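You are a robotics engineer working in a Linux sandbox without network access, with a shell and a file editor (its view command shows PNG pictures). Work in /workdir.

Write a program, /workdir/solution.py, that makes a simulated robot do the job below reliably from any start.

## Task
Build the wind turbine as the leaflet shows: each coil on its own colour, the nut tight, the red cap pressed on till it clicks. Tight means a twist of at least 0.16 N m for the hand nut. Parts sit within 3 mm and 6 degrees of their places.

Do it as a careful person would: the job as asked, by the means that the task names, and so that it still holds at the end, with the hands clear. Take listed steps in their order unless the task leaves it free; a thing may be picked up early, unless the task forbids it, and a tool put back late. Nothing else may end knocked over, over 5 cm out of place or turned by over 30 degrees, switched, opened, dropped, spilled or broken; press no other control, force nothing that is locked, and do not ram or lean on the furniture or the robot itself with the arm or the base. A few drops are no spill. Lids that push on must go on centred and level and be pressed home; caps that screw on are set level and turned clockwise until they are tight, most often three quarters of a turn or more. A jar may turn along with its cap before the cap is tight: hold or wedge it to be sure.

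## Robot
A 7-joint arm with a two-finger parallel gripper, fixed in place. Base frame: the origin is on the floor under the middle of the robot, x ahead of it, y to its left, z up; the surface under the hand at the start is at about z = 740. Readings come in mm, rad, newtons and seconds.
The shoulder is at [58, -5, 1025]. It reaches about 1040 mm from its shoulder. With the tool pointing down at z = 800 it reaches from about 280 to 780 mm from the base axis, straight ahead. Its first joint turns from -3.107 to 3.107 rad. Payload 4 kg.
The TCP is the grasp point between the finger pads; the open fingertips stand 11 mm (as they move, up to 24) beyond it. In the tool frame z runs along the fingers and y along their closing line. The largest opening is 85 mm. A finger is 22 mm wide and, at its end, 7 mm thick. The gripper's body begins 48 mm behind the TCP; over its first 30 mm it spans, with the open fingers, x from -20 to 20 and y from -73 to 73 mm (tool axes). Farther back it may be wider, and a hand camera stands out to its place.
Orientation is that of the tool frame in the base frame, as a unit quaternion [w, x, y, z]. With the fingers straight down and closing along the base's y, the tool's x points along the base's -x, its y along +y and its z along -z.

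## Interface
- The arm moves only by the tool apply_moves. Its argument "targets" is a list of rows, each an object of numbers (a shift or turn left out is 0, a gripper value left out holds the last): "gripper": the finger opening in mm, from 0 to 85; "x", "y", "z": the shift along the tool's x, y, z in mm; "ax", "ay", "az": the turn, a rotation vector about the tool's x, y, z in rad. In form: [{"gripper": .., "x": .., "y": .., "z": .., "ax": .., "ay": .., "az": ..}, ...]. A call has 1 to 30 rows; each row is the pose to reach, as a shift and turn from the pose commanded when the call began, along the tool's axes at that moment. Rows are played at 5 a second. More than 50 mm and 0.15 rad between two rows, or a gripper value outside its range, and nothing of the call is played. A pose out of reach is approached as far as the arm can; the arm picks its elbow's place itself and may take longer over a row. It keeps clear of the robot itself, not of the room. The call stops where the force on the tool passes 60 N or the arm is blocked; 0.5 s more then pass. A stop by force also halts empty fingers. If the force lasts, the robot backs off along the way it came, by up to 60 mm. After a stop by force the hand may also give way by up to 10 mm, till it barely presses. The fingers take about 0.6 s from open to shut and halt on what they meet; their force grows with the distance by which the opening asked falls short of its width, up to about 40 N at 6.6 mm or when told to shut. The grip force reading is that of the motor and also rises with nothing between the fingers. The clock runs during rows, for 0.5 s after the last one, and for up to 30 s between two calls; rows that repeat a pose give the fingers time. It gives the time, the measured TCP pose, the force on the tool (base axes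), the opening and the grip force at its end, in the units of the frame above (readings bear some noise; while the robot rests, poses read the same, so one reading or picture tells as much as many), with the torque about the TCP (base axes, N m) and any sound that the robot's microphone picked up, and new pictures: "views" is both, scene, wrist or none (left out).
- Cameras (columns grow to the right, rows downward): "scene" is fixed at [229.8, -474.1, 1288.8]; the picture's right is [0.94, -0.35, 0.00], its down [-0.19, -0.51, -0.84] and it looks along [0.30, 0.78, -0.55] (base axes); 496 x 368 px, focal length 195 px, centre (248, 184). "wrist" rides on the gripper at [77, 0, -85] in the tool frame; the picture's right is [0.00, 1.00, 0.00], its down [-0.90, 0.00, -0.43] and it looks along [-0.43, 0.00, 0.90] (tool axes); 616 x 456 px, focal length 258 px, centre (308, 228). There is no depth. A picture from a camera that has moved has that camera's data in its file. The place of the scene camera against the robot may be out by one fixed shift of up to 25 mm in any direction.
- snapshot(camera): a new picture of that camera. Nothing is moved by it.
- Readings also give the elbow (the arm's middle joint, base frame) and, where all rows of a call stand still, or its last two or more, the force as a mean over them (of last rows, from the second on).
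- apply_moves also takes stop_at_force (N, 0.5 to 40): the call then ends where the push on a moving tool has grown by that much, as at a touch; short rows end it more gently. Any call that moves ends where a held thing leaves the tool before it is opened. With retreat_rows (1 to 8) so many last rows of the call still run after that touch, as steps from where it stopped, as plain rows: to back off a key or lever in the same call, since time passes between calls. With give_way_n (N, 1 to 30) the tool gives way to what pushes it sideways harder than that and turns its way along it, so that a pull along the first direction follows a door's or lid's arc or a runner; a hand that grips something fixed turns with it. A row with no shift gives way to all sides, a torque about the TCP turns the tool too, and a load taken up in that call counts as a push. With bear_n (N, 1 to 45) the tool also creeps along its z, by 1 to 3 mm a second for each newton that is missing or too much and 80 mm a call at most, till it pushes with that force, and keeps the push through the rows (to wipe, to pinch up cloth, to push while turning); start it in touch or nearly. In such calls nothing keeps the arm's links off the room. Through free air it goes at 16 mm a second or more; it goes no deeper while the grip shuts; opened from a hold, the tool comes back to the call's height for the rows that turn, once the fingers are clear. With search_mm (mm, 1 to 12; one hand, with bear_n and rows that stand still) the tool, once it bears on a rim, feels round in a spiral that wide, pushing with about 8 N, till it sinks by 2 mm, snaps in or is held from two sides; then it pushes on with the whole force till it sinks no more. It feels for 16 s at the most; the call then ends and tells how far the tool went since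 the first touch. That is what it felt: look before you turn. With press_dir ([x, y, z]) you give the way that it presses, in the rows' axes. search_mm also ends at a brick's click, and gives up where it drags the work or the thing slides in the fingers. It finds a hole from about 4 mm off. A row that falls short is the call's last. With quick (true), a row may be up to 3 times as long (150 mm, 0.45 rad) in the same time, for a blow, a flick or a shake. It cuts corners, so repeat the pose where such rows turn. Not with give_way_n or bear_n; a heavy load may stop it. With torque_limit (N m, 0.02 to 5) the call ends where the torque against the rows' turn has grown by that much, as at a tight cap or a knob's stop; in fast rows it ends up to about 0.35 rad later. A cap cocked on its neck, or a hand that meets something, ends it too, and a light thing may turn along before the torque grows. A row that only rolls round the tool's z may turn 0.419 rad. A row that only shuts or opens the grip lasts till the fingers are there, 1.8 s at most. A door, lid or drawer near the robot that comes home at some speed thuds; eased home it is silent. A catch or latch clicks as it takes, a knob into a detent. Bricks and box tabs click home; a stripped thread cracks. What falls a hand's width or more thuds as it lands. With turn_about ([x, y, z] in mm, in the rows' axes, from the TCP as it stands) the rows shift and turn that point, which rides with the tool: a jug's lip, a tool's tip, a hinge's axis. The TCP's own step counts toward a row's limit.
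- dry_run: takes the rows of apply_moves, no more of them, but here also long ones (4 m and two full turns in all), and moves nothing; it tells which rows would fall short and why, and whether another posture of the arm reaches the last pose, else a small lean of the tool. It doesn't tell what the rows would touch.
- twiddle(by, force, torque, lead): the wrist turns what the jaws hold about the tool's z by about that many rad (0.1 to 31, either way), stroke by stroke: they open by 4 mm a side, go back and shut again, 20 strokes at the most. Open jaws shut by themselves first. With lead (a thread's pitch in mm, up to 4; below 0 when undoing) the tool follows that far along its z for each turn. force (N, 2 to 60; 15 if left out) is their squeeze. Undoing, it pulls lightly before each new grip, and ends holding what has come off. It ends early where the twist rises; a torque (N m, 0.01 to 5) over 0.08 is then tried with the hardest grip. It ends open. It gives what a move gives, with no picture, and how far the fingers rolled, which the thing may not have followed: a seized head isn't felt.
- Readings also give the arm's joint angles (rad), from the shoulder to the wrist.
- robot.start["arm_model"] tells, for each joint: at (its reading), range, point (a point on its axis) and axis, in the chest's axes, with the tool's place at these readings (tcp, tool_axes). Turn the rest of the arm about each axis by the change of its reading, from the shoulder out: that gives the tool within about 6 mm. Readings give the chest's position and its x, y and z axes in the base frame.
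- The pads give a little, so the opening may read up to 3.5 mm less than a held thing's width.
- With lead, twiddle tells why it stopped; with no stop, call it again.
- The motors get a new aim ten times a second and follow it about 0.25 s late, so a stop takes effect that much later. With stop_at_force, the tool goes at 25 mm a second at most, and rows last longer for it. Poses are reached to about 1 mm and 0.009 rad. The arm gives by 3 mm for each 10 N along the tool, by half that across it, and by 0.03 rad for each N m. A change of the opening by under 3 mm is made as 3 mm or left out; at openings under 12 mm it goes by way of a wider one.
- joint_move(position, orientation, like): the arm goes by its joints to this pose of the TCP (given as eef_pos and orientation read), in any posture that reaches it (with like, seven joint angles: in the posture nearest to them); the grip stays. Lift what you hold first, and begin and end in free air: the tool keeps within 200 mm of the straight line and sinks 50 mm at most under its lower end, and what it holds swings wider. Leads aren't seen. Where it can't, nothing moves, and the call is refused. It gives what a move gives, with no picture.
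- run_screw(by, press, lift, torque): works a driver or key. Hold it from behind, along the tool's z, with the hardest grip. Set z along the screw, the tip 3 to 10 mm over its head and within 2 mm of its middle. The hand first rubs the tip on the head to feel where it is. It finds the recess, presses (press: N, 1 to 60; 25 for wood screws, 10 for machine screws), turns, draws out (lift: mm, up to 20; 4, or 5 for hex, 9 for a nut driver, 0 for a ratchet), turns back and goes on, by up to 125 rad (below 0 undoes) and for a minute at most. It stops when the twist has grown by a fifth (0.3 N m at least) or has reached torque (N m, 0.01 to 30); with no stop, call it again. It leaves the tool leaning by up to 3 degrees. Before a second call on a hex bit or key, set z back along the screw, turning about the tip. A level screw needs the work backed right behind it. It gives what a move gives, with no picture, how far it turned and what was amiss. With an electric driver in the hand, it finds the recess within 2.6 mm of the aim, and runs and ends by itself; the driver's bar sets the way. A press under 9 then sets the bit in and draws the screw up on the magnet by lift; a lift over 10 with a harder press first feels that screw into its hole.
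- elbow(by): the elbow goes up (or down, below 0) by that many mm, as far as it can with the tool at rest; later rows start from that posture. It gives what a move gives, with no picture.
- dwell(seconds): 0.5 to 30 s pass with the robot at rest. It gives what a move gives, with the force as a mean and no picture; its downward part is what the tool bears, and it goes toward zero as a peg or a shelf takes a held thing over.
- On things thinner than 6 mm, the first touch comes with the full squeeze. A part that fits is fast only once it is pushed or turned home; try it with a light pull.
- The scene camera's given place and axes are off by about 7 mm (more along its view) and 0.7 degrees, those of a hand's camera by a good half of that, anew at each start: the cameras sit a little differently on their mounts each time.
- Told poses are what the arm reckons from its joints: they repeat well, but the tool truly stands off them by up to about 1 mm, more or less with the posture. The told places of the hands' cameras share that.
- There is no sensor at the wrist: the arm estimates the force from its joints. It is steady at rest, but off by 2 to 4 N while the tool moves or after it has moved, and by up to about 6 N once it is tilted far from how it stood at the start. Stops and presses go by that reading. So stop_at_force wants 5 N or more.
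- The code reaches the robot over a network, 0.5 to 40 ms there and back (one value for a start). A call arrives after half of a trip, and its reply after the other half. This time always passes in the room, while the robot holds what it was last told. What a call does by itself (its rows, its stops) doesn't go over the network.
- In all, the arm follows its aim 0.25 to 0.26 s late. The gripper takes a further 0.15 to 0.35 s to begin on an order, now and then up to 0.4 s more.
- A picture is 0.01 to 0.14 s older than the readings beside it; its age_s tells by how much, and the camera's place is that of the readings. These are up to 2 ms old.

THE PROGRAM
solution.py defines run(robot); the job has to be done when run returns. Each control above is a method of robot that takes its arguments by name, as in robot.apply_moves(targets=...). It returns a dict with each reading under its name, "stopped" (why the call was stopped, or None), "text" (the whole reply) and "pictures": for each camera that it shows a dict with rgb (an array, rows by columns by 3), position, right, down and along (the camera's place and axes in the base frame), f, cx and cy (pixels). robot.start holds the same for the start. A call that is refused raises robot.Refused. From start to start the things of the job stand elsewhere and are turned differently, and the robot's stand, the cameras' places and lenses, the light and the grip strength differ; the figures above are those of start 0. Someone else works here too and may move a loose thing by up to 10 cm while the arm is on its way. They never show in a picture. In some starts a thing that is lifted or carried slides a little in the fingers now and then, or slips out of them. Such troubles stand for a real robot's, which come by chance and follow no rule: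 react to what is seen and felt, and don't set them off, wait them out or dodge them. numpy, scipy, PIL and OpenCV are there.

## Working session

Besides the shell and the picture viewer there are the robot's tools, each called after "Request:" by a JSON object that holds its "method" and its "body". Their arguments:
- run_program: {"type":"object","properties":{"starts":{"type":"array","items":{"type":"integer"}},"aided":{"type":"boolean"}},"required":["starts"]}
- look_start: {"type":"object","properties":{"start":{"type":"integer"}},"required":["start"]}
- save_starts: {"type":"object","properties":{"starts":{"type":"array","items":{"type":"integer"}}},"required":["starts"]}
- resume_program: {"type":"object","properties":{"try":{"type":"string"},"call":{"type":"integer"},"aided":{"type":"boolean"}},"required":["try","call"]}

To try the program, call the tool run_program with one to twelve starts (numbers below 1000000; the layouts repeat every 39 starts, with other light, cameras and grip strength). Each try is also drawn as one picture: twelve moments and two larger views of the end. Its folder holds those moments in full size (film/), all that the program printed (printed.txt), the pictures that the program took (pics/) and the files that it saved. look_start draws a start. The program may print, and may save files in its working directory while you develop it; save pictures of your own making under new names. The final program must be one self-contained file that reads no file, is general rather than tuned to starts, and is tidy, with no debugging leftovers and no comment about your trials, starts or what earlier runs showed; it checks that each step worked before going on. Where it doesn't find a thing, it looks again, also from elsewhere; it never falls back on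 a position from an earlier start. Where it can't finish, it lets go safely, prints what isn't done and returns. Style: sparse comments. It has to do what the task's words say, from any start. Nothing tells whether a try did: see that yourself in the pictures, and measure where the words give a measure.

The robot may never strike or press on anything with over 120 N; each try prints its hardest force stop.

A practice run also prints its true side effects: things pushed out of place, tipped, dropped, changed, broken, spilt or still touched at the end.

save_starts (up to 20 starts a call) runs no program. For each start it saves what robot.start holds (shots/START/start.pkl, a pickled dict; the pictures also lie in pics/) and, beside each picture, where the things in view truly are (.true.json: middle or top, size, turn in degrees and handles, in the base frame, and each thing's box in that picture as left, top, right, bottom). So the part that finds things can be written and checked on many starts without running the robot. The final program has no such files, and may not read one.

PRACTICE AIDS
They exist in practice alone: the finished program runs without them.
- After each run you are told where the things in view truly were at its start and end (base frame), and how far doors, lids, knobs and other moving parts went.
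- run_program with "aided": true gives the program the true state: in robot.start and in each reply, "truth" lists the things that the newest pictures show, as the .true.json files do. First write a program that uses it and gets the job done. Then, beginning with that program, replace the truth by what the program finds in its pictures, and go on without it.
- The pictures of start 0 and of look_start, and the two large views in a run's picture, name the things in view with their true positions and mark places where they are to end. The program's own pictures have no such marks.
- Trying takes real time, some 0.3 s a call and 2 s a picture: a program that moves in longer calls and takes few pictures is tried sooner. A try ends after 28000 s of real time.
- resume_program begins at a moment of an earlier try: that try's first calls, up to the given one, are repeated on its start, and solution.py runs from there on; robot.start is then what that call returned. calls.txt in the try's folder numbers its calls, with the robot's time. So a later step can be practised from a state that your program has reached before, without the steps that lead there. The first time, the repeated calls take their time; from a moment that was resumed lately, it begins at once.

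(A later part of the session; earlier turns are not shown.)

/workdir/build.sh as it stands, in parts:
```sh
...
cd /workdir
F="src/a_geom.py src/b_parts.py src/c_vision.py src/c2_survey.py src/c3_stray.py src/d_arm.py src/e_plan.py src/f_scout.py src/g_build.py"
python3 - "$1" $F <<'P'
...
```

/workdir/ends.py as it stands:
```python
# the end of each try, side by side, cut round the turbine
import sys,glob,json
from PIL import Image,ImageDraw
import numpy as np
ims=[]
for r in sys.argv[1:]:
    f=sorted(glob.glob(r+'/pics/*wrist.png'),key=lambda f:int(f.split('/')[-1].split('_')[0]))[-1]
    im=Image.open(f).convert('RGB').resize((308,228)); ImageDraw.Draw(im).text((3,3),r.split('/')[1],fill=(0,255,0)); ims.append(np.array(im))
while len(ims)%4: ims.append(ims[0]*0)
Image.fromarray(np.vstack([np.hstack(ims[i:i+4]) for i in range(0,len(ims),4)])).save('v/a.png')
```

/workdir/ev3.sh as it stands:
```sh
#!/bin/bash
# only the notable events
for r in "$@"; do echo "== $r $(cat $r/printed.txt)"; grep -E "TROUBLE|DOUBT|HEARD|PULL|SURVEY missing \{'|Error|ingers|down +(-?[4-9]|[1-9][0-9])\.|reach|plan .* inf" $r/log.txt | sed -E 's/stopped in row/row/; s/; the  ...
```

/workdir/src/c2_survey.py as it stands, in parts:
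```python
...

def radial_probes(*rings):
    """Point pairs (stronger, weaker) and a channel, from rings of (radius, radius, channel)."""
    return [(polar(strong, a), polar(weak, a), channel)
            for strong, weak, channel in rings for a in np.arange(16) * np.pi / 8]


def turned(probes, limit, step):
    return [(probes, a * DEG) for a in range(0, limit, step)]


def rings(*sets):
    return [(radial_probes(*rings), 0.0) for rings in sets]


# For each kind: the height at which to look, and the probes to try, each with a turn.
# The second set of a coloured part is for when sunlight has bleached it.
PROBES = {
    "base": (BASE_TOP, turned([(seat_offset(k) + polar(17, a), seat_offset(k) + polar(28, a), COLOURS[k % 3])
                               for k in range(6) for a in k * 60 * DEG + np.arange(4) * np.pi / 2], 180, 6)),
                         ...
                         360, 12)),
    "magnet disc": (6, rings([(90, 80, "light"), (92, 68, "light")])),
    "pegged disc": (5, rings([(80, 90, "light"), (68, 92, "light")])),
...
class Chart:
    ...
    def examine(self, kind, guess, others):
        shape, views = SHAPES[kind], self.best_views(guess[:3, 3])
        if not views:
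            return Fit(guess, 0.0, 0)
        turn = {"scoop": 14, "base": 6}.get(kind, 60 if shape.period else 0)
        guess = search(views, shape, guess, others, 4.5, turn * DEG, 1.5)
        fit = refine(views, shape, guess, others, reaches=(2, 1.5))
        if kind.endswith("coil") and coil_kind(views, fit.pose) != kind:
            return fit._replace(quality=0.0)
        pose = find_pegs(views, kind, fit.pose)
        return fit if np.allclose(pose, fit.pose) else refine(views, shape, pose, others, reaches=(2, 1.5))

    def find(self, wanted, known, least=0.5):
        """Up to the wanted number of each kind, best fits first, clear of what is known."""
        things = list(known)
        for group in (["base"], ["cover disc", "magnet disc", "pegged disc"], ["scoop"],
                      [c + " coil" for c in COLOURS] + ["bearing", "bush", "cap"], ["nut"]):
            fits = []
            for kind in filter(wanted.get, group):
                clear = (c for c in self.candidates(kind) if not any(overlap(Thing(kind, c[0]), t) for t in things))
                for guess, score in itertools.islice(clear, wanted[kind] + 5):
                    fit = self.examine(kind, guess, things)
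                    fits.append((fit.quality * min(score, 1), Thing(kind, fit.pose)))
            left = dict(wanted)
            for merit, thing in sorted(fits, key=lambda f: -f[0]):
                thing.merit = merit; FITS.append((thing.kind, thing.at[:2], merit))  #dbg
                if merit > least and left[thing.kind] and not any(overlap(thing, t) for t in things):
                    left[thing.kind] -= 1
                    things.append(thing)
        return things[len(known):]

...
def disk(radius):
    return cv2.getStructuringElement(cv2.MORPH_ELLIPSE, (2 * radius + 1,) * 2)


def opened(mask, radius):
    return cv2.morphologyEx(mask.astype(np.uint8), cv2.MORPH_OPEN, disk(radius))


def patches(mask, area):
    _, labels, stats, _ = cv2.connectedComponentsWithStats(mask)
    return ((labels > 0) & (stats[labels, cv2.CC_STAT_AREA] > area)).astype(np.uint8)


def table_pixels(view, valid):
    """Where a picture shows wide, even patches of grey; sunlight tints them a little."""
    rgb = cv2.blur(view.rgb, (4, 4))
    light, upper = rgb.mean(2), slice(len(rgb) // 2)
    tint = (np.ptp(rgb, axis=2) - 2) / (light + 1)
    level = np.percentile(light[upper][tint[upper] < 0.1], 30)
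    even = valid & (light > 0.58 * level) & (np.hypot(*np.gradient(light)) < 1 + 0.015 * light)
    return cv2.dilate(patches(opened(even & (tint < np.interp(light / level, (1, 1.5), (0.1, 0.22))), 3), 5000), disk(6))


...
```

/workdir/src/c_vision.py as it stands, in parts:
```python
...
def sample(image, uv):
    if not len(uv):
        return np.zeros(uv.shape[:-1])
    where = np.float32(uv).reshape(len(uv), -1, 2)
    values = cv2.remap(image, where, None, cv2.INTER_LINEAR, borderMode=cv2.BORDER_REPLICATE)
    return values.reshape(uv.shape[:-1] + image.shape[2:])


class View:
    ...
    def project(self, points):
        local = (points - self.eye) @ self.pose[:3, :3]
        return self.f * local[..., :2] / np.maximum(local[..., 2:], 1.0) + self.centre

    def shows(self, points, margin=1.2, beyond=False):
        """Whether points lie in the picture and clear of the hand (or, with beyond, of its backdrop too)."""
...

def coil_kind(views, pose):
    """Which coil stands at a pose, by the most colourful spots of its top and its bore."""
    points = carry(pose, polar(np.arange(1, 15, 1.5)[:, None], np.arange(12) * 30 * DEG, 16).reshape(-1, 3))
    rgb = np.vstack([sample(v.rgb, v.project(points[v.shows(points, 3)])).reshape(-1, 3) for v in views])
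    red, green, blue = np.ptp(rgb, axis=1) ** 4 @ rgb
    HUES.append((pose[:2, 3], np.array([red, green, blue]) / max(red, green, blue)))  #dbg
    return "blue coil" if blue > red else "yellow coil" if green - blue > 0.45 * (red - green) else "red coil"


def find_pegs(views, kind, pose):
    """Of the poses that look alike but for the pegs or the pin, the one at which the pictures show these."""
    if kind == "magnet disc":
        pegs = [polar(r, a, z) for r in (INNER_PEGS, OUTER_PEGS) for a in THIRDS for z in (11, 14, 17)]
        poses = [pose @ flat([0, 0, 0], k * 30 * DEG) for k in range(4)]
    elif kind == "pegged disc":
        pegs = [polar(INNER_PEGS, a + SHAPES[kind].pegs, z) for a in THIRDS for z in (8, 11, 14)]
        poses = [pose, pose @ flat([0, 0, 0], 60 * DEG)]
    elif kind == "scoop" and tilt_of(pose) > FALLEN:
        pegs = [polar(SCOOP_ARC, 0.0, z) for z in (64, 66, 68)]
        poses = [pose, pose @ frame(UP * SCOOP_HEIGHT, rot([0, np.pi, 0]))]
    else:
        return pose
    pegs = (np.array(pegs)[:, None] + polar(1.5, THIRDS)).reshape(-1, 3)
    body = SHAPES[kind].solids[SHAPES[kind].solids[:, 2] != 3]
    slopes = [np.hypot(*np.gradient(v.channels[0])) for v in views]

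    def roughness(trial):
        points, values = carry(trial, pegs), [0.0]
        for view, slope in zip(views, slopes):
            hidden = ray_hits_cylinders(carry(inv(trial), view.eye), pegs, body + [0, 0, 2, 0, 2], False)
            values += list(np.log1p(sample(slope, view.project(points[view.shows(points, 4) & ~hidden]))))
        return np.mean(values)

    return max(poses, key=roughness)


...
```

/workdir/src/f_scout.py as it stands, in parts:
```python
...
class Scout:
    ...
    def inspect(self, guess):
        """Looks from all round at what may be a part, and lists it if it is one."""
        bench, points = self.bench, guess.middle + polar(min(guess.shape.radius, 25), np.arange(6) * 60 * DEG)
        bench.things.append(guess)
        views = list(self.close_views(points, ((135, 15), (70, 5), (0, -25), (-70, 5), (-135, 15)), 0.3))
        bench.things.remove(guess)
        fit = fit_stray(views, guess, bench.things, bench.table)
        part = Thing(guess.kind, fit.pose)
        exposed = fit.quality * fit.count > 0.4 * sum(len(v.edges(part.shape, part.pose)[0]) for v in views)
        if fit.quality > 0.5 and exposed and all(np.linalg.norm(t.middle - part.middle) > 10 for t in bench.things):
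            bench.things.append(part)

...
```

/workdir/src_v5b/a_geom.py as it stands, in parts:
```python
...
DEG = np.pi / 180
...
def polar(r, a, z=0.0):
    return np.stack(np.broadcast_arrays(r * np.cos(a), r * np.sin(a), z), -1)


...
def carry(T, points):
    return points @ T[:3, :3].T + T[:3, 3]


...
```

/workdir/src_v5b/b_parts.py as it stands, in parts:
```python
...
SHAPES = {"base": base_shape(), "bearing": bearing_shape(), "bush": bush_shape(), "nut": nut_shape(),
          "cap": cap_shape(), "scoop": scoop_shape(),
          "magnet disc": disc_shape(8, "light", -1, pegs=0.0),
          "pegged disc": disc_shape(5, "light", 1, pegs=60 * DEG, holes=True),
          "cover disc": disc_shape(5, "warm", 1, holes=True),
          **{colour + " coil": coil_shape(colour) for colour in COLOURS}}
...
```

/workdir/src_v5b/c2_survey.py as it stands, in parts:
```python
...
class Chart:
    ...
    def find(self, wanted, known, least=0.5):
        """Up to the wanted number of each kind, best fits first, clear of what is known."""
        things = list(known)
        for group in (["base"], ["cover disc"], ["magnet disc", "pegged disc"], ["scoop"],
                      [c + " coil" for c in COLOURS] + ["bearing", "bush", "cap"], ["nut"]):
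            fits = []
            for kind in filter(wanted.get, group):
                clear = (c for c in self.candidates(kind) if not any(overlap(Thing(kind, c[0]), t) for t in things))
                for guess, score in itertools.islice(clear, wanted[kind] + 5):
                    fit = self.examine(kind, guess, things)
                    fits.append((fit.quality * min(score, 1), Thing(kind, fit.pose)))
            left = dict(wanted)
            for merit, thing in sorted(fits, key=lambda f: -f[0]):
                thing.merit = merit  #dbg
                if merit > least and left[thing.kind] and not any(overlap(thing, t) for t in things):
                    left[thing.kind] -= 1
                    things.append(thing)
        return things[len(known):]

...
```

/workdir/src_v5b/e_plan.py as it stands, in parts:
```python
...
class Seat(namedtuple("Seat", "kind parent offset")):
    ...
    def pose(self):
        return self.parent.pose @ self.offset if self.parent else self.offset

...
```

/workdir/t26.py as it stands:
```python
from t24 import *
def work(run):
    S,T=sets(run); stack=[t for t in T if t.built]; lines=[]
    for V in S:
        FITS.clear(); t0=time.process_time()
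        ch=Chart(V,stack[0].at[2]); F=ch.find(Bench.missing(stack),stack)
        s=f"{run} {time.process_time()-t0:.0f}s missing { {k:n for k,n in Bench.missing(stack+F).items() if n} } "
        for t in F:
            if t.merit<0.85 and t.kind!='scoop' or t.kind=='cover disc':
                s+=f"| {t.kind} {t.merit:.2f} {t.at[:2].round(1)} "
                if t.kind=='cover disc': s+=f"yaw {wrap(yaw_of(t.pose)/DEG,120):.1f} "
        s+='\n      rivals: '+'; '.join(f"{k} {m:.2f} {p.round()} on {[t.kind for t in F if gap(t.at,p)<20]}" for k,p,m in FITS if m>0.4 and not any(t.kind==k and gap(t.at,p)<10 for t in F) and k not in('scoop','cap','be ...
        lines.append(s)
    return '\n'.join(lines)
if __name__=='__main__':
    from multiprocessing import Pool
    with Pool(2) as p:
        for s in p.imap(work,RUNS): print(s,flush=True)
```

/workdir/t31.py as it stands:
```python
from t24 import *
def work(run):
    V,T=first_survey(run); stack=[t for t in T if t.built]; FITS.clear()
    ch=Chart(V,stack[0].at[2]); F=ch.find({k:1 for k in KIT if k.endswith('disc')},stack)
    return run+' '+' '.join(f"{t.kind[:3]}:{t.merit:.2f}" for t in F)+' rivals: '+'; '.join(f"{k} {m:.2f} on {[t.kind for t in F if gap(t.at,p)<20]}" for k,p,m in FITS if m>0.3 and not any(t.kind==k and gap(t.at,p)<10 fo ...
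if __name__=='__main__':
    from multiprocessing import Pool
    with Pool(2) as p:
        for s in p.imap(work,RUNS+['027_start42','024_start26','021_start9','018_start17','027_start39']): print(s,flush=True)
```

```bash
cd /workdir && python3 - <<'E'
def sub(f,a,b):
    s=open(f).read(); assert s.count(a)==1,(f,a,s.count(a)); open(f,'w').write(s.replace(a,b))
sub('src/c2_survey.py','''(["base"], ["cover disc", "magnet disc", "pegged disc"], ["scoop"],''','''(["base"], ["cover disc"], ["magnet disc", "pegged disc"], ["scoop"],''')
s=open('src/c_vision.py').read()
a=s.index('def coil_kind'); b=s.index('def find_pegs')
s=s[:a]+'''def colour_fits(views, kind, pose):
    """Whether a coil or the cover has its colour, by the most colourful spots in and round its bore."""
    if not (kind.endswith("coil") or kind == "cover disc"):
        return True
    spots = polar(np.arange(1, 15, 1.5)[:, None], np.arange(12) * 30 * DEG, SHAPES[kind].height)
    points = carry(pose, spots.reshape(-1, 3))
    rgb = np.vstack([sample(v.rgb, v.project(points[v.shows(points, 3)])).reshape(-1, 3) for v in views])
    weights = np.ptp(rgb, axis=1) ** 4
    red, green, blue = weights @ rgb / (weights.sum() + 1)
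    HUES.append((pose[:2, 3], np.array([red, green, blue])))  #dbg
    colour = "blue" if blue > red else "yellow" if green - blue > 0.6 * (red - green) else "red"
    return red - blue > 35 if kind == "cover disc" else kind.startswith(colour)


'''+s[b:]
open('src/c_vision.py','w').write(s)
sub('src/c2_survey.py','''        if kind.endswith("coil") and coil_kind(views, fit.pose) != kind:
''','''        if not colour_fits(views, kind, fit.pose):
''')
sub('src/f_scout.py','''        if fit.quality > 0.5 and exposed and all(np.linalg.norm(t.middle - part.middle) > 10 for t in bench.things):
''','''        alone = all(np.linalg.norm(t.middle - part.middle) > 10 for t in bench.things)
        if fit.quality > 0.5 and exposed and alone and (part.slant > 0.3 or colour_fits(views, part.kind, part.pose)):
''')
E
sed -i "s/return run+' '+/return run+' '+str([(next((t.kind[:3] for t in F if gap(t.at,p)<9),'-'),round(float(c[0]-c[2]))) for p,c in HUES])+/; s/FITS.clear()/FITS.clear(); HUES.clear()/" t31.py; OMP_NUM_THREADS=1 python3 t31.py; (OMP_NUM_THREADS=1 python3 t11.py 0 > /tmp/a0 & OMP_NUM_THREADS=1 python3 t7.py 0 > /tmp/a1; wait); cut -c1-170 /tmp/a0; cut -c1-200 /tmp/a1
```

```text
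027_start49 [('cov', 183), ('-', 107), ('-', 31), ('-', 59), ('-', 87), ('-', 29)]cov:0.95 peg:1.00 mag:1.00 rivals: 
032_start91 [('cov', 121), ('-', 35), ('-', 113), ('-', 30), ('-', 31), ('-', 30)]cov:0.96 peg:1.00 mag:0.99 rivals: 
032_start124 [('cov', 157), ('-', 85), ('-', -4), ('-', 148), ('-', 83), ('-', 42)]cov:0.87 peg:1.00 mag:0.98 rivals: 
032_start129 [('cov', 149), ('-', 14), ('-', 79), ('-', 81), ('-', -7), ('peg', 9)]cov:1.00 peg:1.00 mag:0.96 rivals: 
032_start136 [('cov', 130), ('-', -56), ('-', 29), ('-', 30), ('-', 30), ('-', -4)]cov:0.89 mag:0.99 peg:0.99 rivals: 
032_start140 [('cov', 147), ('-', 88), ('-', -6), ('-', -7), ('-', -4), ('-', -102)]cov:0.86 peg:0.99 mag:0.99 rivals: 
032_start157 [('cov', 160), ('-', 36), ('-', -19), ('-', 90), ('-', -4), ('-', 62)]cov:0.82 peg:1.00 mag:1.00 rivals: 
032_start163 [('cov', 164), ('-', 95), ('-', 178), ('-', -3), ('-', 89), ('peg', 12)]cov:0.94 peg:1.00 mag:0.99 rivals: 
032_start172 [('cov', 139), ('-', 111), ('-', -112), ('-', 30), ('peg', 12), ('-', 69)]cov:0.97 peg:1.00 mag:0.99 rivals: 
027_start42 [('cov', 117), ('-', 17), ('-', 86), ('-', 87), ('-', -4), ('-', 110)]cov:0.82 peg:1.00 mag:0.93 rivals: 
024_start26 [('cov', 148), ('peg', 18), ('-', 92), ('-', 38), ('-', 35), ('-', 138)]cov:0.98 mag:1.00 peg:0.99 rivals: 
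021_start9 [('cov', 158), ('peg', 16), ('-', 114), ('-', -5), ('-', -56), ('-', 2)]cov:0.98 peg:0.99 mag:0.99 rivals: 
018_start17 [('cov', 123), ('-', -4), ('-', 15), ('-', -6), ('-', 26), ('-', 31)]cov:0.85 mag:0.99 peg:0.99 rivals: 
027_start39 [('cov', 152), ('-', 34), ('-', 33), ('-', 28), ('-', 31), ('-', -5)]cov:0.97 peg:1.00 mag:0.98 rivals: 
017_start12 5 6 0.98 [np.float32(1.0), np.float32(1.0), np.float32(0.93), np.float32(1.0), np.float32(0.99), np.float32(0.99)] 0.97
017_start5 5 6 0.98 [np.float32(1.0), np.float32(0.98), np.float32(0.88), np.float32(0.95), np.float32(1.0), np.float32(0.84)] 0.99
017_start8 5 6 1.0 [np.float32(0.98), np.float32(1.0), np.float32(0.97), np.float32(1.0), np.float32(1.0), np.float32(0.95)] 0.97
018_start1 5 6 1.0 [np.float32(0.99), np.float32(0.96), np.float32(0.63), np.float32(0.86), np.float32(0.93), np.float32(0.74)] 0.98
018_start15 5 6 1.0 [np.float32(1.0), np.float32(0.86), np.float32(0.59), np.float32(0.75), np.float32(0.71), np.float32(0.58)] 0.96
018_start17 5 6 0.99 [np.float32(1.0), np.float32(0.84), np.float32(0.63), np.float32(0.83), np.float32(0.85), np.float32(0.6)] 0.99
018_start4 5 6 1.0 [np.float32(1.0), np.float32(0.99), np.float32(0.98), np.float32(1.0), np.float32(1.0), np.float32(0.98)] 0.98
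019_start10 5 6 0.97 [np.float32(1.0), np.float32(1.0), np.float32(0.97), np.float32(1.0), np.float32(1.0), np.float32(0.93)] 0.98
019_start19 5 6 1.0 [np.float32(0.99), np.float32(1.0), np.float32(0.99), np.float32(1.0), np.float32(1.0), np.float32(0.98)] 0.99
019_start7 5 6 0.98 [np.float32(1.0), np.float32(1.0), np.float32(0.99), np.float32(1.0), np.float32(1.0), np.float32(0.99)] 0.97
018_start1 154 red coil | [0.0, -0.02, -0.08, -0.0, -0.0, -0.0] 0.58 0.58 42 35.3  | [0.0, -0.02, -0.09, -0.0, -0.0, -0.0] 0.57 42 0 
018_start1 313 scoop | [-0.21, 0.03, 0.2, 0.02, -0.29, 0.06] 0.56 0.59 64 5.9  | [0.0, 0.03, 0.3, 0.0, 0.0, -0.0] 0.55 64 0 
018_start1 361 bush | [0.0, 0.0, 0.18, 0.0, 0.0, 0.0] 0.48 0.48 42 21.6  | [0.0, 0.01, 0.15, 0.0, 0.0, -0.0] 0.48 42 0 
018_start1 364 bush | [0.0, -0.01, 0.79, 0.0, 0.0, 0.0] 0.46 0.46 42 21.6  | [0.0, -0.01, 0.8, -0.0, 0.0, 0.0] 0.46 42 0 
018_start1 401 nut | [-0.0, -0.02, -0.2, 0.0, -0.0, -0.0] 0.52 0.52 44 30.5  | [-0.0, -0.01, -0.2, -0.0, 0.0, -0.0] 0.53 44 0 
018_start1 433 cap | [-0.0, -0.0, 0.12, -0.0, 0.0, 0.0] 0.58 0.61 34 21.6  | [-0.0, -0.01, 0.14, 0.0, 0.0, -0.0] 0.58 34 0 
018_start1 441 cap | [-0.0, -0.01, 0.23, -0.0, 0.0, 0.0] 0.35 0.16 34 21.6  | [-0.0, -0.02, 0.17, -0.0, 0.0, -0.0] 0.35 34 0 
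018_start15 69 yellow coil | [0.06, -0.04, 0.19, -0.0, 0.0, -0.0] 0.58 0.58 44 34.9  | [0.06, -0.04, 0.17, 0.0, 0.0, -0.0] 0.58 44 0 
018_start15 192 red coil | [0.0, 0.03, 0.03, -0.0, -0.0, -0.0] 0.55 0.55 44 34.9  | [0.0, 0.04, 0.01, -0.0, -0.0, -0.0] 0.57 44 0 
018_start15 259 scoop | [1.27, -0.3, 1.25, -0.23, 0.03, -0.72] 0.74 0.77 54 6.1 SLID | [0.01, -0.12, 5.23, 0.0, -0.0, -0.0] 0.78 62 0 SLID
018_start15 270 scoop | [-0.76, 0.38, 0.59, -0.31, -1.15, -0.33] 0.69 0.64 60 6.1 SLID | [-0.02, 0.09, -0.81, -0.0, 0.0, -0.0] 0.56 54 0 
018_start15 284 scoop | [0.99, -0.36, 1.09, -0.23, -0.32, -0.92] 0.81 0.78 54 6.1 SLID | [0.01, -0.18, 4.61, -0.0, -0.0, -0.0] 0.7 57 0 SLID
018_start15 383 scoop | [0.02, 0.07, -0.11, 0.08, -0.32, -0.07] 0.46 0.46 64 6.1  | [-0.0, 0.01, 0.36, 0.0, 0.0, 0.0] 0.46 65 0 
018_start15 433 bush | [-0.0, 0.0, -0.01, -0.0, -0.0, 0.0] 0.45 0.4 40 21.1  | [0.0, 0.01, 0.02, -0.0, -0.0, 0.0] 0.43 40 0 
018_start15 436 bush | [0.0, 0.0, 0.65, 0.0, -0.0, 0.0] 0.42 0.39 41 21.1  | [0.0, -0.01, 0.65, 0.0, -0.0, 0.0] 0.41 41 0 
018_start15 452 nut | [0.0, 0.01, -0.29, -0.0, -0.0, 0.0] 0.47 0.49 43 30.4  | [0.0, 0.01, -0.29, 0.0, -0.0, 0.0] 0.5 43 0 
018_start15 484 cap | [-0.01, 0.04, -2.6, 0.0, 0.0, 0.0] 0.89 0.89 34 21.8 SLID | [-0.01, 0.04, -2.61, 0.0, 0.0, 0.0] 0.89 34 0 SLID
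018_start15 495 cap | [0.0, -0.0, -0.26, -0.0, 0.0, -0.0] 0.54 0.15 34 21.8  | [0.0, 0.0, -0.26, 0.0, -0.0, -0.0] 0.54 34 0 
018_start17 154 red coil | [-0.0, -0.02, -0.01, -0.0, 0.0, -0.0] 0.53 0.53 45 35.6  | [-0.01, -0.02, -0.02, -0.0, 0.0, 0.0] 0.53 45 0 
018_start17 277 scoop | [-0.57, 0.16, 0.63, 0.15, -0.14, 0.55] 0.63 0.64 65 6.0  | [-0.0, 0.07, 0.36, -0.0, -0.0, -0.0] 0.57 65 0 
018_start17 358 bush | [-0.0, 0.01, -0.06, -0.0, 0.0, 0.0] 0.32 0.24 41 21.1  | [-0.0, 0.02, -0.07, 0.0, 0.0, 0.0] 0.32 41 0 
018_start17 361 bush | [0.0, 0.06, 0.49, 0.0, -0.0, 0.0] 0.46 0.48 41 21.1  | [0.0, 0.06, 0.48, 0.0, -0.0, 0.0] 0.48 41 0 
018_start17 434 cap | [0.0, 0.03, 0.94, 0.0, 0.0, 0.0] 0.38 0.18 29 21.6  | [0.0, 0.03, 0.97, 0.0, -0.0, 0.0] 0.38 29 0 
018_start4 157 red coil | [-0.0, 0.04, 0.28, 0.0, -0.0, -0.0] 0.6 0.6 36 35.2  | [-0.0, 0.05, 0.3, -0.0, -0.0, -0.0] 0.58 36 0 
018_start4 227 scoop | [0.49, 0.07, 0.31, 0.06, -0.02, -0.09] 0.92 0.92 59 5.9  | [-0.0, 0.14, 1.07, -0.0, -0.0, -0.0] 0.92 60 0 SLID
018_start4 417 scoop | [-0.38, 0.15, 0.42, 0.05, 0.17, 0.3] 0.65 0.63 71 8.4  | [-0.67, 0.16, 0.95, 0.0, -0.0, -0.0] 0.63 71 0 SLID
018_start4 420 scoop | [-0.39, 0.18, 0.32, 0.17, 0.08, 0.2] 0.6 0.59 72 8.4  | [-0.51, 0.18, 0.72, 0.0, -0.0, -0.0] 0.58 71 0 
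018_start4 435 scoop | [0.0, 0.1, 5.18, -0.01, -0.15, -0.05] 0.73 0.95 59 5.9 SLID | [-0.02, 0.1, 5.43, 0.0, 0.0, 0.0] 0.92 65 0 SLID
018_start4 487 bush | [0.0, 0.02, 0.07, -0.0, -0.0, -0.0] 0.37 0.37 42 22.0  | [0.0, 0.01, 0.02, 0.0, -0.0, 0.0] 0.37 42 0 
018_start4 490 bush | [-0.0, -0.0, 0.92, -0.0, -0.0, -0.0] 0.44 0.42 42 22.0  | [-0.0, -0.0, 0.89, -0.0, -0.0, 0.0] 0.44 42 0 
018_start4 506 nut | [0.0, 0.01, 0.0, 0.0, -0.0, 0.0] 0.58 0.56 44 30.8  | [-0.0, 0.01, -0.0, 0.0, 0.0, 0.0] 0.58 44 0 
018_start4 551 cap | [0.0, 0.01, 0.9, 0.0, -0.0, -0.0] 0.39 0.06 31 21.6  | [0.0, 0.02, 0.89, 0.0, 0.0, -0.0] 0.39 31 0 
```

```bash
cd /workdir && python3 - <<'E'
def sub(f,a,b):
    s=open(f).read(); assert s.count(a)==1,(f,a,s.count(a)); open(f,'w').write(s.replace(a,b))
sub('src/c_vision.py','red - blue > 35','red - blue > 60')
s=open('src/c2_survey.py').read()
a=s.index('def radial_probes'); b=s.index('# For each kind: the height')
s=s[:a]+'''def turned(probes, limit, step):
    """Trials of a set of probes in several turns; a probe is a stronger point, a weaker point and a channel."""
    return [(probes, a * DEG) for a in range(0, limit, step)]


def ringed(*sets):
    """A trial for each set of rings; a ring is a stronger radius, a weaker radius and a channel."""
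    return [([(polar(strong, a), polar(weak, a), channel)
              for strong, weak, channel in rings for a in np.arange(16) * np.pi / 8], 0.0) for rings in sets]


'''+s[b:]
s=s.replace(', rings([',', ringed([').replace('''# For each kind: the height at which to look, and the probes to try, each with a turn.
# The second set of a coloured part is for when sunlight has bleached it.''','''# For each kind: the height at which to look, and the trials; a second set of rings is for a sunlit part.''')
s=s.replace('''    return cv2.dilate(patches(opened(even & (tint < np.interp(light / level, (1, 1.5), (0.1, 0.22))), 3), 5000), disk(6))''','''    grey = tint < np.interp(light / level, (1, 1.5), (0.1, 0.22))
    return cv2.dilate(patches(opened(even & grey, 3), 5000), disk(6))''')
open('src/c2_survey.py','w').write(s)
E
./build.sh final; awk 'length>120' solution.py; ./build.sh; rm -rf src_v6a; cp -r src src_v6a; OMP_NUM_THREADS=1 python3 t26.py | cut -c1-200 | grep -v "rivals: $"
```

```text
1924 lines
2066 lines
027_start49 11s missing {} | cover disc 0.95 [543.  662.1] yaw 38.7 
      rivals: red coil 0.41 [406. 509.] on []
032_start91 12s missing {} | cover disc 0.96 [522.1 615.5] yaw -56.3 
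032_start91 14s missing {} | cover disc 0.94 [521.8 615.7] yaw -56.3 
032_start124 12s missing {} | cover disc 0.87 [515.1 563.4] yaw -11.4 
032_start124 13s missing {} | cover disc 0.91 [514.8 563.3] yaw -11.4 
032_start129 13s missing {} | cover disc 1.00 [608.4 551.6] yaw 10.0 
032_start129 12s missing {} | cover disc 1.00 [608.4 551.8] yaw 10.0 
      rivals: yellow coil 0.40 [814. 299.] on []
032_start136 12s missing {} | cover disc 0.89 [644.6 552.4] yaw 53.3 
032_start136 13s missing {} | cover disc 0.85 [644.6 552.7] yaw 53.3 
032_start140 12s missing {} | cover disc 0.86 [601.5 516.1] yaw 28.4 
032_start140 12s missing {} | cover disc 0.88 [601.4 516.3] yaw 28.3 
032_start157 11s missing {} | cover disc 0.82 [535.8 689.8] yaw 37.0 
032_start157 12s missing {} | cover disc 0.93 [552.  752.4] yaw 37.3 
032_start163 12s missing {} | cover disc 0.94 [514.7 563. ] yaw -11.3 | bush 0.83 [449.1  22.9] 
032_start163 12s missing {} | cover disc 0.95 [514.4 562.6] yaw -11.4 
032_start172 11s missing {} | cover disc 0.97 [539.5 643.4] yaw -4.0 | nut 0.73 [ 418.6 -232.3] 
```

Request:
{"method": "run_program", "body": {"starts": [49,91,129,140,157,136,172,163], "aided": true}}

```text
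start 49: the program ran to its end; ended at 1075 s after 531 calls; force stops 0; side effects: none; picture: runs/033_start49/film.png
truly, at the start (base frame, mm): turbine base middle [547.0, 150.0, 864.0], turned -90.0 degrees; red coil middle [398.0, 531.0, 748.0], turned -107.0 degrees; yellow coil middle [382.0, 299.0, 748.0], turned -82.0 degrees; blue coil middle [354.0, 371.0, 748.0], turned -81.0 degrees; red coil middle [317.0, 230.0, 748.0], turned -61.0 degrees; yellow coil middle [366.0, 123.0, 748.0], turned -77.0 degrees; blue coil middle [296.0, 310.0, 748.0], turned -135.0 degrees; ball bearing middle [415.0, -7.0, 746.0], turned -10.0 degrees; magnet disc middle [569.0, 371.0, 753.0], turned -60.0 degrees; wind scoop middle [327.0, 11.0, 775.0], turned 143.0 degrees; wind scoop middle [318.0, -170.0, 775.0], turned -176.0 degrees; wind scoop middle [408.0, -309.0, 775.0], turned 98.0 degrees; wind scoop middle [329.0, -98.0, 775.0], turned 47.0 degrees; wind scoop middle [408.0, -77.0, 775.0], turned -92.0 degrees; wind scoop middle [415.0, -191.0, 775.0], turned -94.0 degrees; pegged disc middle [568.0, -95.0, 751.0], turned -33.0 degrees
truly, at the end (base frame, mm): turbine base middle [547.0, 150.0, 864.0], turned -90.0 degrees; ball bearing middle [541.0, 150.0, 942.0], turned -63.0 degrees; magnet disc middle [540.0, 149.0, 793.0], turned -90.0 degrees; wind scoop middle [504.0, 116.0, 888.0], turned -150.0 degrees; wind scoop middle [493.0, 164.0, 823.0], turned 151.0 degrees; wind scoop middle [529.0, 200.0, 888.0], turned 90.0 degrees; wind scoop middle [551.0, 101.0, 823.0], turned -90.0 degrees; pegged disc middle [540.0, 151.0, 859.0], turned 30.0 degrees; cover disc middle [540.0, 150.0, 924.0], turned 30.0 degrees; hand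 nut middle [540.0, 150.0, 968.0], turned -8.0 degrees; rain cap middle [540.0, 150.0, 988.0], turned 124.0 degrees
The turbine is built.

start 91: the program ran to its end; ended at 921 s after 434 calls; force stops 0; side effects: none; picture: runs/033_start91/film.png
truly, at the start (base frame, mm): turbine base middle [647.0, 150.0, 864.0], turned -90.0 degrees; red coil middle [509.0, 356.0, 748.0], turned 176.0 degrees; yellow coil middle [470.0, 446.0, 748.0], turned -3.0 degrees; blue coil middle [432.0, 221.0, 748.0], turned 1.0 degrees; red coil middle [446.0, 332.0, 748.0], turned 78.0 degrees; yellow coil middle [429.0, 116.0, 748.0], turned -90.0 degrees; blue coil middle [409.0, 405.0, 748.0], turned -77.0 degrees; ball bearing middle [774.0, 533.0, 746.0], turned 140.0 degrees; magnet disc middle [657.0, 362.0, 753.0], turned -69.0 degrees; wind scoop middle [439.0, 16.0, 775.0], turned -91.0 degrees; wind scoop middle [678.0, -284.0, 775.0], turned 16.0 degrees; wind scoop middle [443.0, -199.0, 775.0], turned -131.0 degrees; wind scoop middle [499.0, 18.0, 775.0], turned -80.0 degrees; wind scoop middle [498.0, -93.0, 775.0], turned -109.0 degrees; wind scoop middle [521.0, -198.0, 775.0], turned -84.0 degrees; pegged disc middle [660.0, -60.0, 751.0], turned -50.0 degrees
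truly, at the end (base frame, mm): turbine base middle [647.0, 150.0, 864.0], turned -90.0 degrees; magnet disc middle [640.0, 149.0, 793.0], turned -90.0 degrees; wind scoop middle [592.0, 164.0, 823.0], turned 150.0 degrees; wind scoop middle [604.0, 116.0, 888.0], turned -149.0 degrees; wind scoop middle [652.0, 100.0, 823.0], turned -90.0 degrees; pegged disc middle [640.0, 150.0, 859.0], turned 150.0 degrees; cover disc middle [641.0, 150.0, 924.0], turned -89.0 degrees
The turbine is built.

start 129: the program ran to its end; ended at 850 s after 420 calls; force stops 0; side effects: none; picture: runs/033_start129/film.png
truly, at the start (base frame, mm): turbine base middle [597.0, 100.0, 864.0], turned -90.0 degrees; red coil middle [449.0, 251.0, 748.0], turned -42.0 degrees; yellow coil middle [437.0, 176.0, 748.0], turned -57.0 degrees; blue coil middle [402.0, -30.0, 748.0], turned -177.0 degrees; red coil middle [384.0, 310.0, 748.0], turned 110.0 degrees; yellow coil middle [386.0, 102.0, 748.0], turned -153.0 degrees; blue coil middle [362.0, 444.0, 748.0], turned -1.0 degrees; ball bearing middle [442.0, 379.0, 746.0], turned 120.0 degrees; magnet disc middle [633.0, 310.0, 753.0], turned -75.0 degrees; wind scoop middle [409.0, -367.0, 775.0], turned 146.0 degrees; wind scoop middle [367.0, -134.0, 775.0], turned -3.0 degrees; wind scoop middle [578.0, -284.0, 775.0], turned -139.0 degrees; wind scoop middle [464.0, -48.0, 775.0], turned -81.0 degrees; wind scoop middle [459.0, -200.0, 775.0], turned -89.0 degrees; wind scoop middle [378.0, -214.0, 775.0], turned 5.0 degrees; pegged disc middle [641.0, -114.0, 751.0], turned -45.0 degrees
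truly, at the end (base frame, mm): turbine base middle [597.0, 100.0, 864.0], turned -90.0 degrees; magnet disc middle [590.0, 101.0, 793.0], turned -90.0 degrees; wind scoop middle [543.0, 115.0, 823.0], turned 150.0 degrees; wind scoop middle [553.0, 67.0, 888.0], turned -150.0 degrees; wind scoop middle [601.0, 52.0, 823.0], turned -90.0 degrees; pegged disc middle [590.0, 101.0, 859.0], turned 150.0 degrees; cover disc middle [590.0, 101.0, 924.0], turned 30.0 degrees
The turbine is built.

start 140: the program ran to its end; ended at 1253 s after 583 calls; force stops 0; side effects: none; picture: runs/033_start140/film.png
truly, at the start (base frame, mm): turbine base middle [587.0, 26.0, 864.0], turned -88.0 degrees; red coil middle [411.0, 122.0, 748.0], turned -136.0 degrees; yellow coil middle [453.0, -4.0, 748.0], turned -180.0 degrees; blue coil middle [408.0, 53.0, 748.0], turned 16.0 degrees; red coil middle [379.0, 337.0, 748.0], turned -21.0 degrees; yellow coil middle [389.0, 198.0, 748.0], turned -65.0 degrees; blue coil middle [459.0, 291.0, 748.0], turned 109.0 degrees; ball bearing middle [375.0, 412.0, 746.0], turned 165.0 degrees; magnet disc middle [642.0, 247.0, 753.0], turned -77.0 degrees; wind scoop middle [375.0, -44.0, 775.0], turned -84.0 degrees; wind scoop middle [394.0, -235.0, 775.0], turned -111.0 degrees; wind scoop middle [480.0, -394.0, 775.0], turned 12.0 degrees; wind scoop middle [624.0, -384.0, 775.0], turned -32.0 degrees; wind scoop middle [459.0, -197.0, 775.0], turned -93.0 degrees; wind scoop middle [390.0, -375.0, 775.0], turned 6.0 degrees; pegged disc middle [602.0, -210.0, 751.0], turned 13.0 degrees
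truly, at the end (base frame, mm): turbine base middle [587.0, 26.0, 864.0], turned -88.0 degrees; ball bearing middle [581.0, 26.0, 942.0], turned 97.0 degrees; magnet disc middle [581.0, 26.0, 793.0], turned -88.0 degrees; wind scoop middle [545.0, -9.0, 888.0], turned -149.0 degrees; wind scoop middle [532.0, 39.0, 823.0], turned 152.0 degrees; wind scoop middle [594.0, -22.0, 823.0], turned -88.0 degrees; pegged disc middle [581.0, 27.0, 859.0], turned 32.0 degrees; cover disc middle [581.0, 26.0, 924.0], turned 152.0 degrees; hand nut middle [580.0, 26.0, 968.0], turned -97.0 degrees; rain cap middle [580.0, 26.0, 988.0], turned -59.0 degrees
The turbine is built.

start 157: the program ran to its end; ended at 1351 s after 630 calls; force stops 0; side effects: none; picture: runs/033_start157/film.png
truly, at the start (base frame, mm): turbine base middle [597.0, 200.0, 864.0], turned -90.0 degrees; red coil middle [415.0, 298.0, 748.0], turned -70.0 degrees; yellow coil middle [357.0, 360.0, 748.0], turned 93.0 degrees; blue coil middle [375.0, 133.0, 748.0], turned -74.0 degrees; red coil middle [475.0, 424.0, 748.0], turned 99.0 degrees; yellow coil middle [344.0, -93.0, 748.0], turned -83.0 degrees; blue coil middle [725.0, 186.0, 748.0], turned -5.0 degrees; ball bearing middle [422.0, 356.0, 746.0], turned -174.0 degrees; magnet disc middle [622.0, 417.0, 753.0], turned -79.0 degrees; wind scoop middle [375.0, 12.0, 775.0], turned 106.0 degrees; wind scoop middle [598.0, -280.0, 775.0], turned -121.0 degrees; wind scoop middle [431.0, -145.0, 775.0], turned -29.0 degrees; wind scoop middle [461.0, 51.0, 775.0], turned -86.0 degrees; wind scoop middle [449.0, 204.0, 775.0], turned 163.0 degrees; wind scoop middle [453.0, -292.0, 775.0], turned -69.0 degrees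; pegged disc middle [626.0, -33.0, 751.0], turned 47.0 degrees
truly, at the end (base frame, mm): turbine base middle [597.0, 200.0, 864.0], turned -90.0 degrees; magnet disc middle [590.0, 199.0, 793.0], turned -90.0 degrees; wind scoop middle [554.0, 166.0, 888.0], turned -150.0 degrees; wind scoop middle [543.0, 214.0, 823.0], turned 150.0 degrees; wind scoop middle [602.0, 151.0, 823.0], turned -90.0 degrees; pegged disc middle [591.0, 200.0, 859.0], turned 30.0 degrees; cover disc middle [591.0, 200.0, 924.0], turned 29.0 degrees
The turbine is built.

start 136: the program ran to its end; ended at 1023 s after 487 calls; force stops 0; side effects: none; picture: runs/033_start136/film.png
truly, at the start (base frame, mm): turbine base middle [647.0, 100.0, 864.0], turned -90.0 degrees; red coil middle [422.0, 344.0, 748.0], turned -159.0 degrees; yellow coil middle [509.0, 239.0, 748.0], turned 11.0 degrees; blue coil middle [431.0, 172.0, 748.0], turned -11.0 degrees; red coil middle [506.0, 182.0, 748.0], turned -179.0 degrees; yellow coil middle [420.0, 115.0, 748.0], turned -81.0 degrees; blue coil middle [409.0, 560.0, 748.0], turned 91.0 degrees; ball bearing middle [474.0, 438.0, 746.0], turned 78.0 degrees; magnet disc middle [654.0, 313.0, 753.0], turned -76.0 degrees; wind scoop middle [394.0, -17.0, 775.0], turned 92.0 degrees; wind scoop middle [443.0, -129.0, 775.0], turned 26.0 degrees; wind scoop middle [482.0, -213.0, 775.0], turned -106.0 degrees; wind scoop middle [461.0, -28.0, 775.0], turned 63.0 degrees; wind scoop middle [624.0, -375.0, 775.0], turned -35.0 degrees; wind scoop middle [548.0, -361.0, 775.0], turned -95.0 degrees; pegged disc middle [656.0, -130.0, 751.0], turned -61.0 degrees
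truly, at the end (base frame, mm): turbine base middle [647.0, 100.0, 864.0], turned -90.0 degrees; magnet disc middle [640.0, 100.0, 793.0], turned -89.0 degrees; wind scoop middle [604.0, 66.0, 888.0], turned -149.0 degrees; wind scoop middle [652.0, 52.0, 823.0], turned -89.0 degrees; wind scoop middle [689.0, 87.0, 888.0], turned -29.0 degrees; wind scoop middle [591.0, 114.0, 823.0], turned 151.0 degrees; pegged disc middle [640.0, 101.0, 859.0], turned 151.0 degrees; cover disc middle [640.0, 101.0, 924.0], turned 151.0 degrees; rain cap middle [640.0, 100.0, 988.0], turned 179.0 degrees
The turbine is built.

start 172: the program ran to its end; ended at 841 s after 397 calls; force stops 0; side effects: none; picture: runs/033_start172/film.png
truly, at the start (base frame, mm): turbine base middle [547.0, 150.0, 864.0], turned -90.0 degrees; red coil middle [428.0, 505.0, 748.0], turned -149.0 degrees; yellow coil middle [370.0, 293.0, 748.0], turned 94.0 degrees; blue coil middle [349.0, 89.0, 748.0], turned -133.0 degrees; red coil middle [415.0, 137.0, 748.0], turned 107.0 degrees; yellow coil middle [288.0, 82.0, 748.0], turned 176.0 degrees; blue coil middle [384.0, 352.0, 748.0], turned -104.0 degrees; ball bearing middle [306.0, 275.0, 746.0], turned -102.0 degrees; magnet disc middle [581.0, 396.0, 753.0], turned -75.0 degrees; wind scoop middle [339.0, 8.0, 775.0], turned 158.0 degrees; wind scoop middle [315.0, -77.0, 775.0], turned -89.0 degrees; wind scoop middle [351.0, -160.0, 775.0], turned -89.0 degrees; wind scoop middle [420.0, 10.0, 775.0], turned -96.0 degrees; wind scoop middle [432.0, -133.0, 775.0], turned -81.0 degrees; wind scoop middle [366.0, -301.0, 775.0], turned 178.0 degrees; pegged disc middle [600.0, -102.0, 751.0], turned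 -48.0 degrees
truly, at the end (base frame, mm): turbine base middle [547.0, 150.0, 864.0], turned -90.0 degrees; ball bearing middle [541.0, 150.0, 942.0], turned -32.0 degrees; magnet disc middle [540.0, 150.0, 793.0], turned -90.0 degrees; wind scoop middle [589.0, 134.0, 888.0], turned -30.0 degrees; wind scoop middle [503.0, 116.0, 888.0], turned -151.0 degrees; wind scoop middle [551.0, 101.0, 823.0], turned -90.0 degrees; pegged disc middle [540.0, 150.0, 859.0], turned 149.0 degrees; cover disc middle [541.0, 150.0, 924.0], turned -91.0 degrees; hand nut middle [540.0, 150.0, 968.0], turned 174.0 degrees; rain cap middle [540.0, 150.0, 988.0], turned 56.0 degrees
The turbine is built.

start 163: the program ran to its end; ended at 937 s after 452 calls; force stops 0; side effects: none; picture: runs/033_start163/film.png
truly, at the start (base frame, mm): turbine base middle [597.0, 100.0, 864.0], turned -90.0 degrees; red coil middle [420.0, 88.0, 748.0], turned 49.0 degrees; yellow coil middle [422.0, -126.0, 748.0], turned 9.0 degrees; blue coil middle [419.0, 410.0, 748.0], turned -140.0 degrees; red coil middle [402.0, 208.0, 748.0], turned -27.0 degrees; yellow coil middle [352.0, 79.0, 748.0], turned 10.0 degrees; blue coil middle [389.0, 273.0, 748.0], turned 170.0 degrees; ball bearing middle [365.0, 337.0, 746.0], turned -2.0 degrees; magnet disc middle [619.0, 318.0, 753.0], turned -68.0 degrees; wind scoop middle [380.0, -62.0, 775.0], turned 5.0 degrees; wind scoop middle [387.0, -218.0, 775.0], turned 30.0 degrees; wind scoop middle [762.0, -329.0, 775.0], turned -74.0 degrees; wind scoop middle [461.0, -49.0, 775.0], turned -86.0 degrees; wind scoop middle [408.0, -337.0, 775.0], turned 146.0 degrees; wind scoop middle [584.0, -369.0, 775.0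], turned 71.0 degrees; pegged disc middle [610.0, -110.0, 751.0], turned -50.0 degrees
truly, at the end (base frame, mm): turbine base middle [597.0, 100.0, 864.0], turned -90.0 degrees; ball bearing middle [591.0, 100.0, 942.0], turned -73.0 degrees; magnet disc middle [590.0, 100.0, 793.0], turned -90.0 degrees; wind scoop middle [580.0, 150.0, 888.0], turned 89.0 degrees; wind scoop middle [553.0, 66.0, 888.0], turned -150.0 degrees; wind scoop middle [543.0, 116.0, 823.0], turned 150.0 degrees; pegged disc middle [590.0, 100.0, 859.0], turned 150.0 degrees; cover disc middle [591.0, 100.0, 924.0], turned -90.0 degrees; hand nut middle [590.0, 100.0, 968.0], turned -67.0 degrees; rain cap middle [590.0, 100.0, 988.0], turned -77.0 degrees
The turbine is built.
```

```bash
cd /workdir
./ev3.sh runs/033* | cut -c1-210; OMP_NUM_THREADS=1 python3 ends.py runs/033*
```

```text
== runs/033_start129 The turbine is built.
[358]    down 9.15 [375] ingers rolled: 0.035 tight [378] plan cap 0 inf None [414] HEARD snap 
== runs/033_start136 The turbine is built.
[321] !the cover disc did not come up  [408] plan nut 0 inf None [436]    down 9.44 [455] ingers rolled: 0.0 tight [481] HEARD snap 
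== runs/033_start140 The turbine is built.
[61] !the yellow coil did not come up  [114] DOUBT blue coil  [114] !something has been moved  [250] !the magnet disc did not come up  [298]    down 6.5 [326] !the scoop did not come up  [348] SURVEY missing {'
== runs/033_start157 The turbine is built.
[61] !the yellow coil did not come up  [129] DOUBT blue coil  [129] !something has been moved  [269] !the scoop did not come up  [292] SURVEY missing {'scoop': 1} [302] plan scoop 108 inf None [318] !the scoop 
== runs/033_start163 The turbine is built.
[74] DOUBT blue coil  [74] !something has been moved  [312] plan scoop 0 inf None [412]    down 8.28 [429] ingers rolled: 0.017 tight [447] HEARD snap 
== runs/033_start172 The turbine is built.
[357]    down 7.59 [374] ingers rolled: 0.017 tight [392] HEARD snap 
== runs/033_start49 The turbine is built.
[333] !the bush did not come up  [392]    down 10.04 [429] ingers rolled: 0.716 tight [442] HEARD thud [442] !the cap did not come up  [525] HEARD snap 
== runs/033_start91 The turbine is built.
[137] DOUBT bearing  [137] !something has been moved  [390]    down 27.06 [395]    down 8.27 [412] ingers rolled: 0.017 tight [429] HEARD snap 
```

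View /workdir/v/a.png

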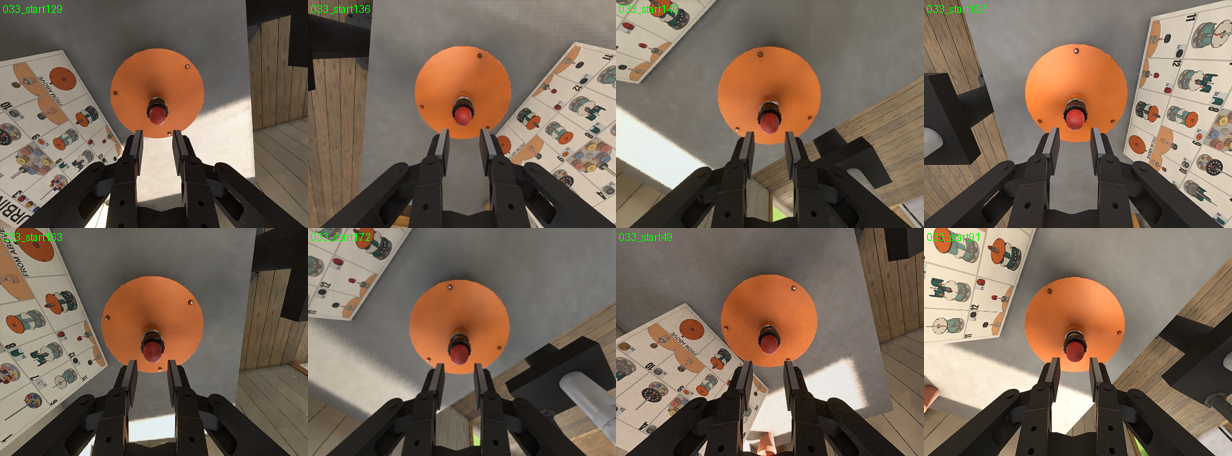

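```bash
cd /workdir && ./ev3.sh runs/033_start140 runs/033_start157 | fold -w 220; for r in 140 157 49 136; do grep -h -B3 "did not come up" runs/033_start$r/log.txt | grep -E "grip|SHORT" | cut -c1-170; done; grep -h "rss" runs/033*/log.txt | tr '\n' ' '
```

```text
== runs/033_start140 The turbine is built.
[61] !the yellow coil did not come up  [114] DOUBT blue coil  [114] !something has been moved  [250] !the magnet disc did not come up  [298]    down 6.5 [326] !the scoop did not come up  [348] SURVEY missing {'scoop': 1}
 [542]    down 8.49 [560] ingers rolled: 0.017 tight [578] HEARD snap 
== runs/033_start157 The turbine is built.
[61] !the yellow coil did not come up  [129] DOUBT blue coil  [129] !something has been moved  [269] !the scoop did not come up  [292] SURVEY missing {'scoop': 1} [302] plan scoop 108 inf None [318] !the scoop is not in 
its place  [325] !the arm fell short on its way  [356] SURVEY missing {'scoop': 1} [518]    down 41.12 [560] plan nut 0 inf None [588]    down 8.44 [608] ingers rolled: 0.017 tight [625] HEARD snap 
[61 142s 175r] SHORT stopped in row 5: the held thing left the tool; the commanded pose is now the measured one
[250 514s 571r] SHORT stopped in row 5: the held thing left the tool; the commanded pose is now the measured one
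[326 693s 763r] SHORT stopped in row 5: the held thing left the tool; the commanded pose is now the measured one
[61 147s 167r] SHORT stopped in row 5: the held thing left the tool; the commanded pose is now the measured one
[269 580s 655r] SHORT stopped in row 5: the held thing left the tool; the commanded pose is now the measured one
[333 637s 901r] SHORT stopped in row 5: the held thing left the tool; the commanded pose is now the measured one
[442 913s 2022r] SHORT stopped in row 5: the held thing left the tool; the commanded pose is now the measured one
[321 625s 877r] SHORT stopped in row 5: the held thing left the tool; the commanded pose is now the measured one
[420 850s 2037r] rss MB 304 cpu 64 [487 1023s 2249r] rss MB 343 cpu 86 [583 1253s 2417r] rss MB 418 cpu 288 [630 1351s 2715r] rss MB 421 cpu 416 [452 937s 1970r] rss MB 355 cpu 84 [397 842s 1880r] rss MB 306 cpu 65 [531 1075s 2282r] rss MB 387 cpu 76 [434 922s 2017r] rss MB 348 cpu 83 
```

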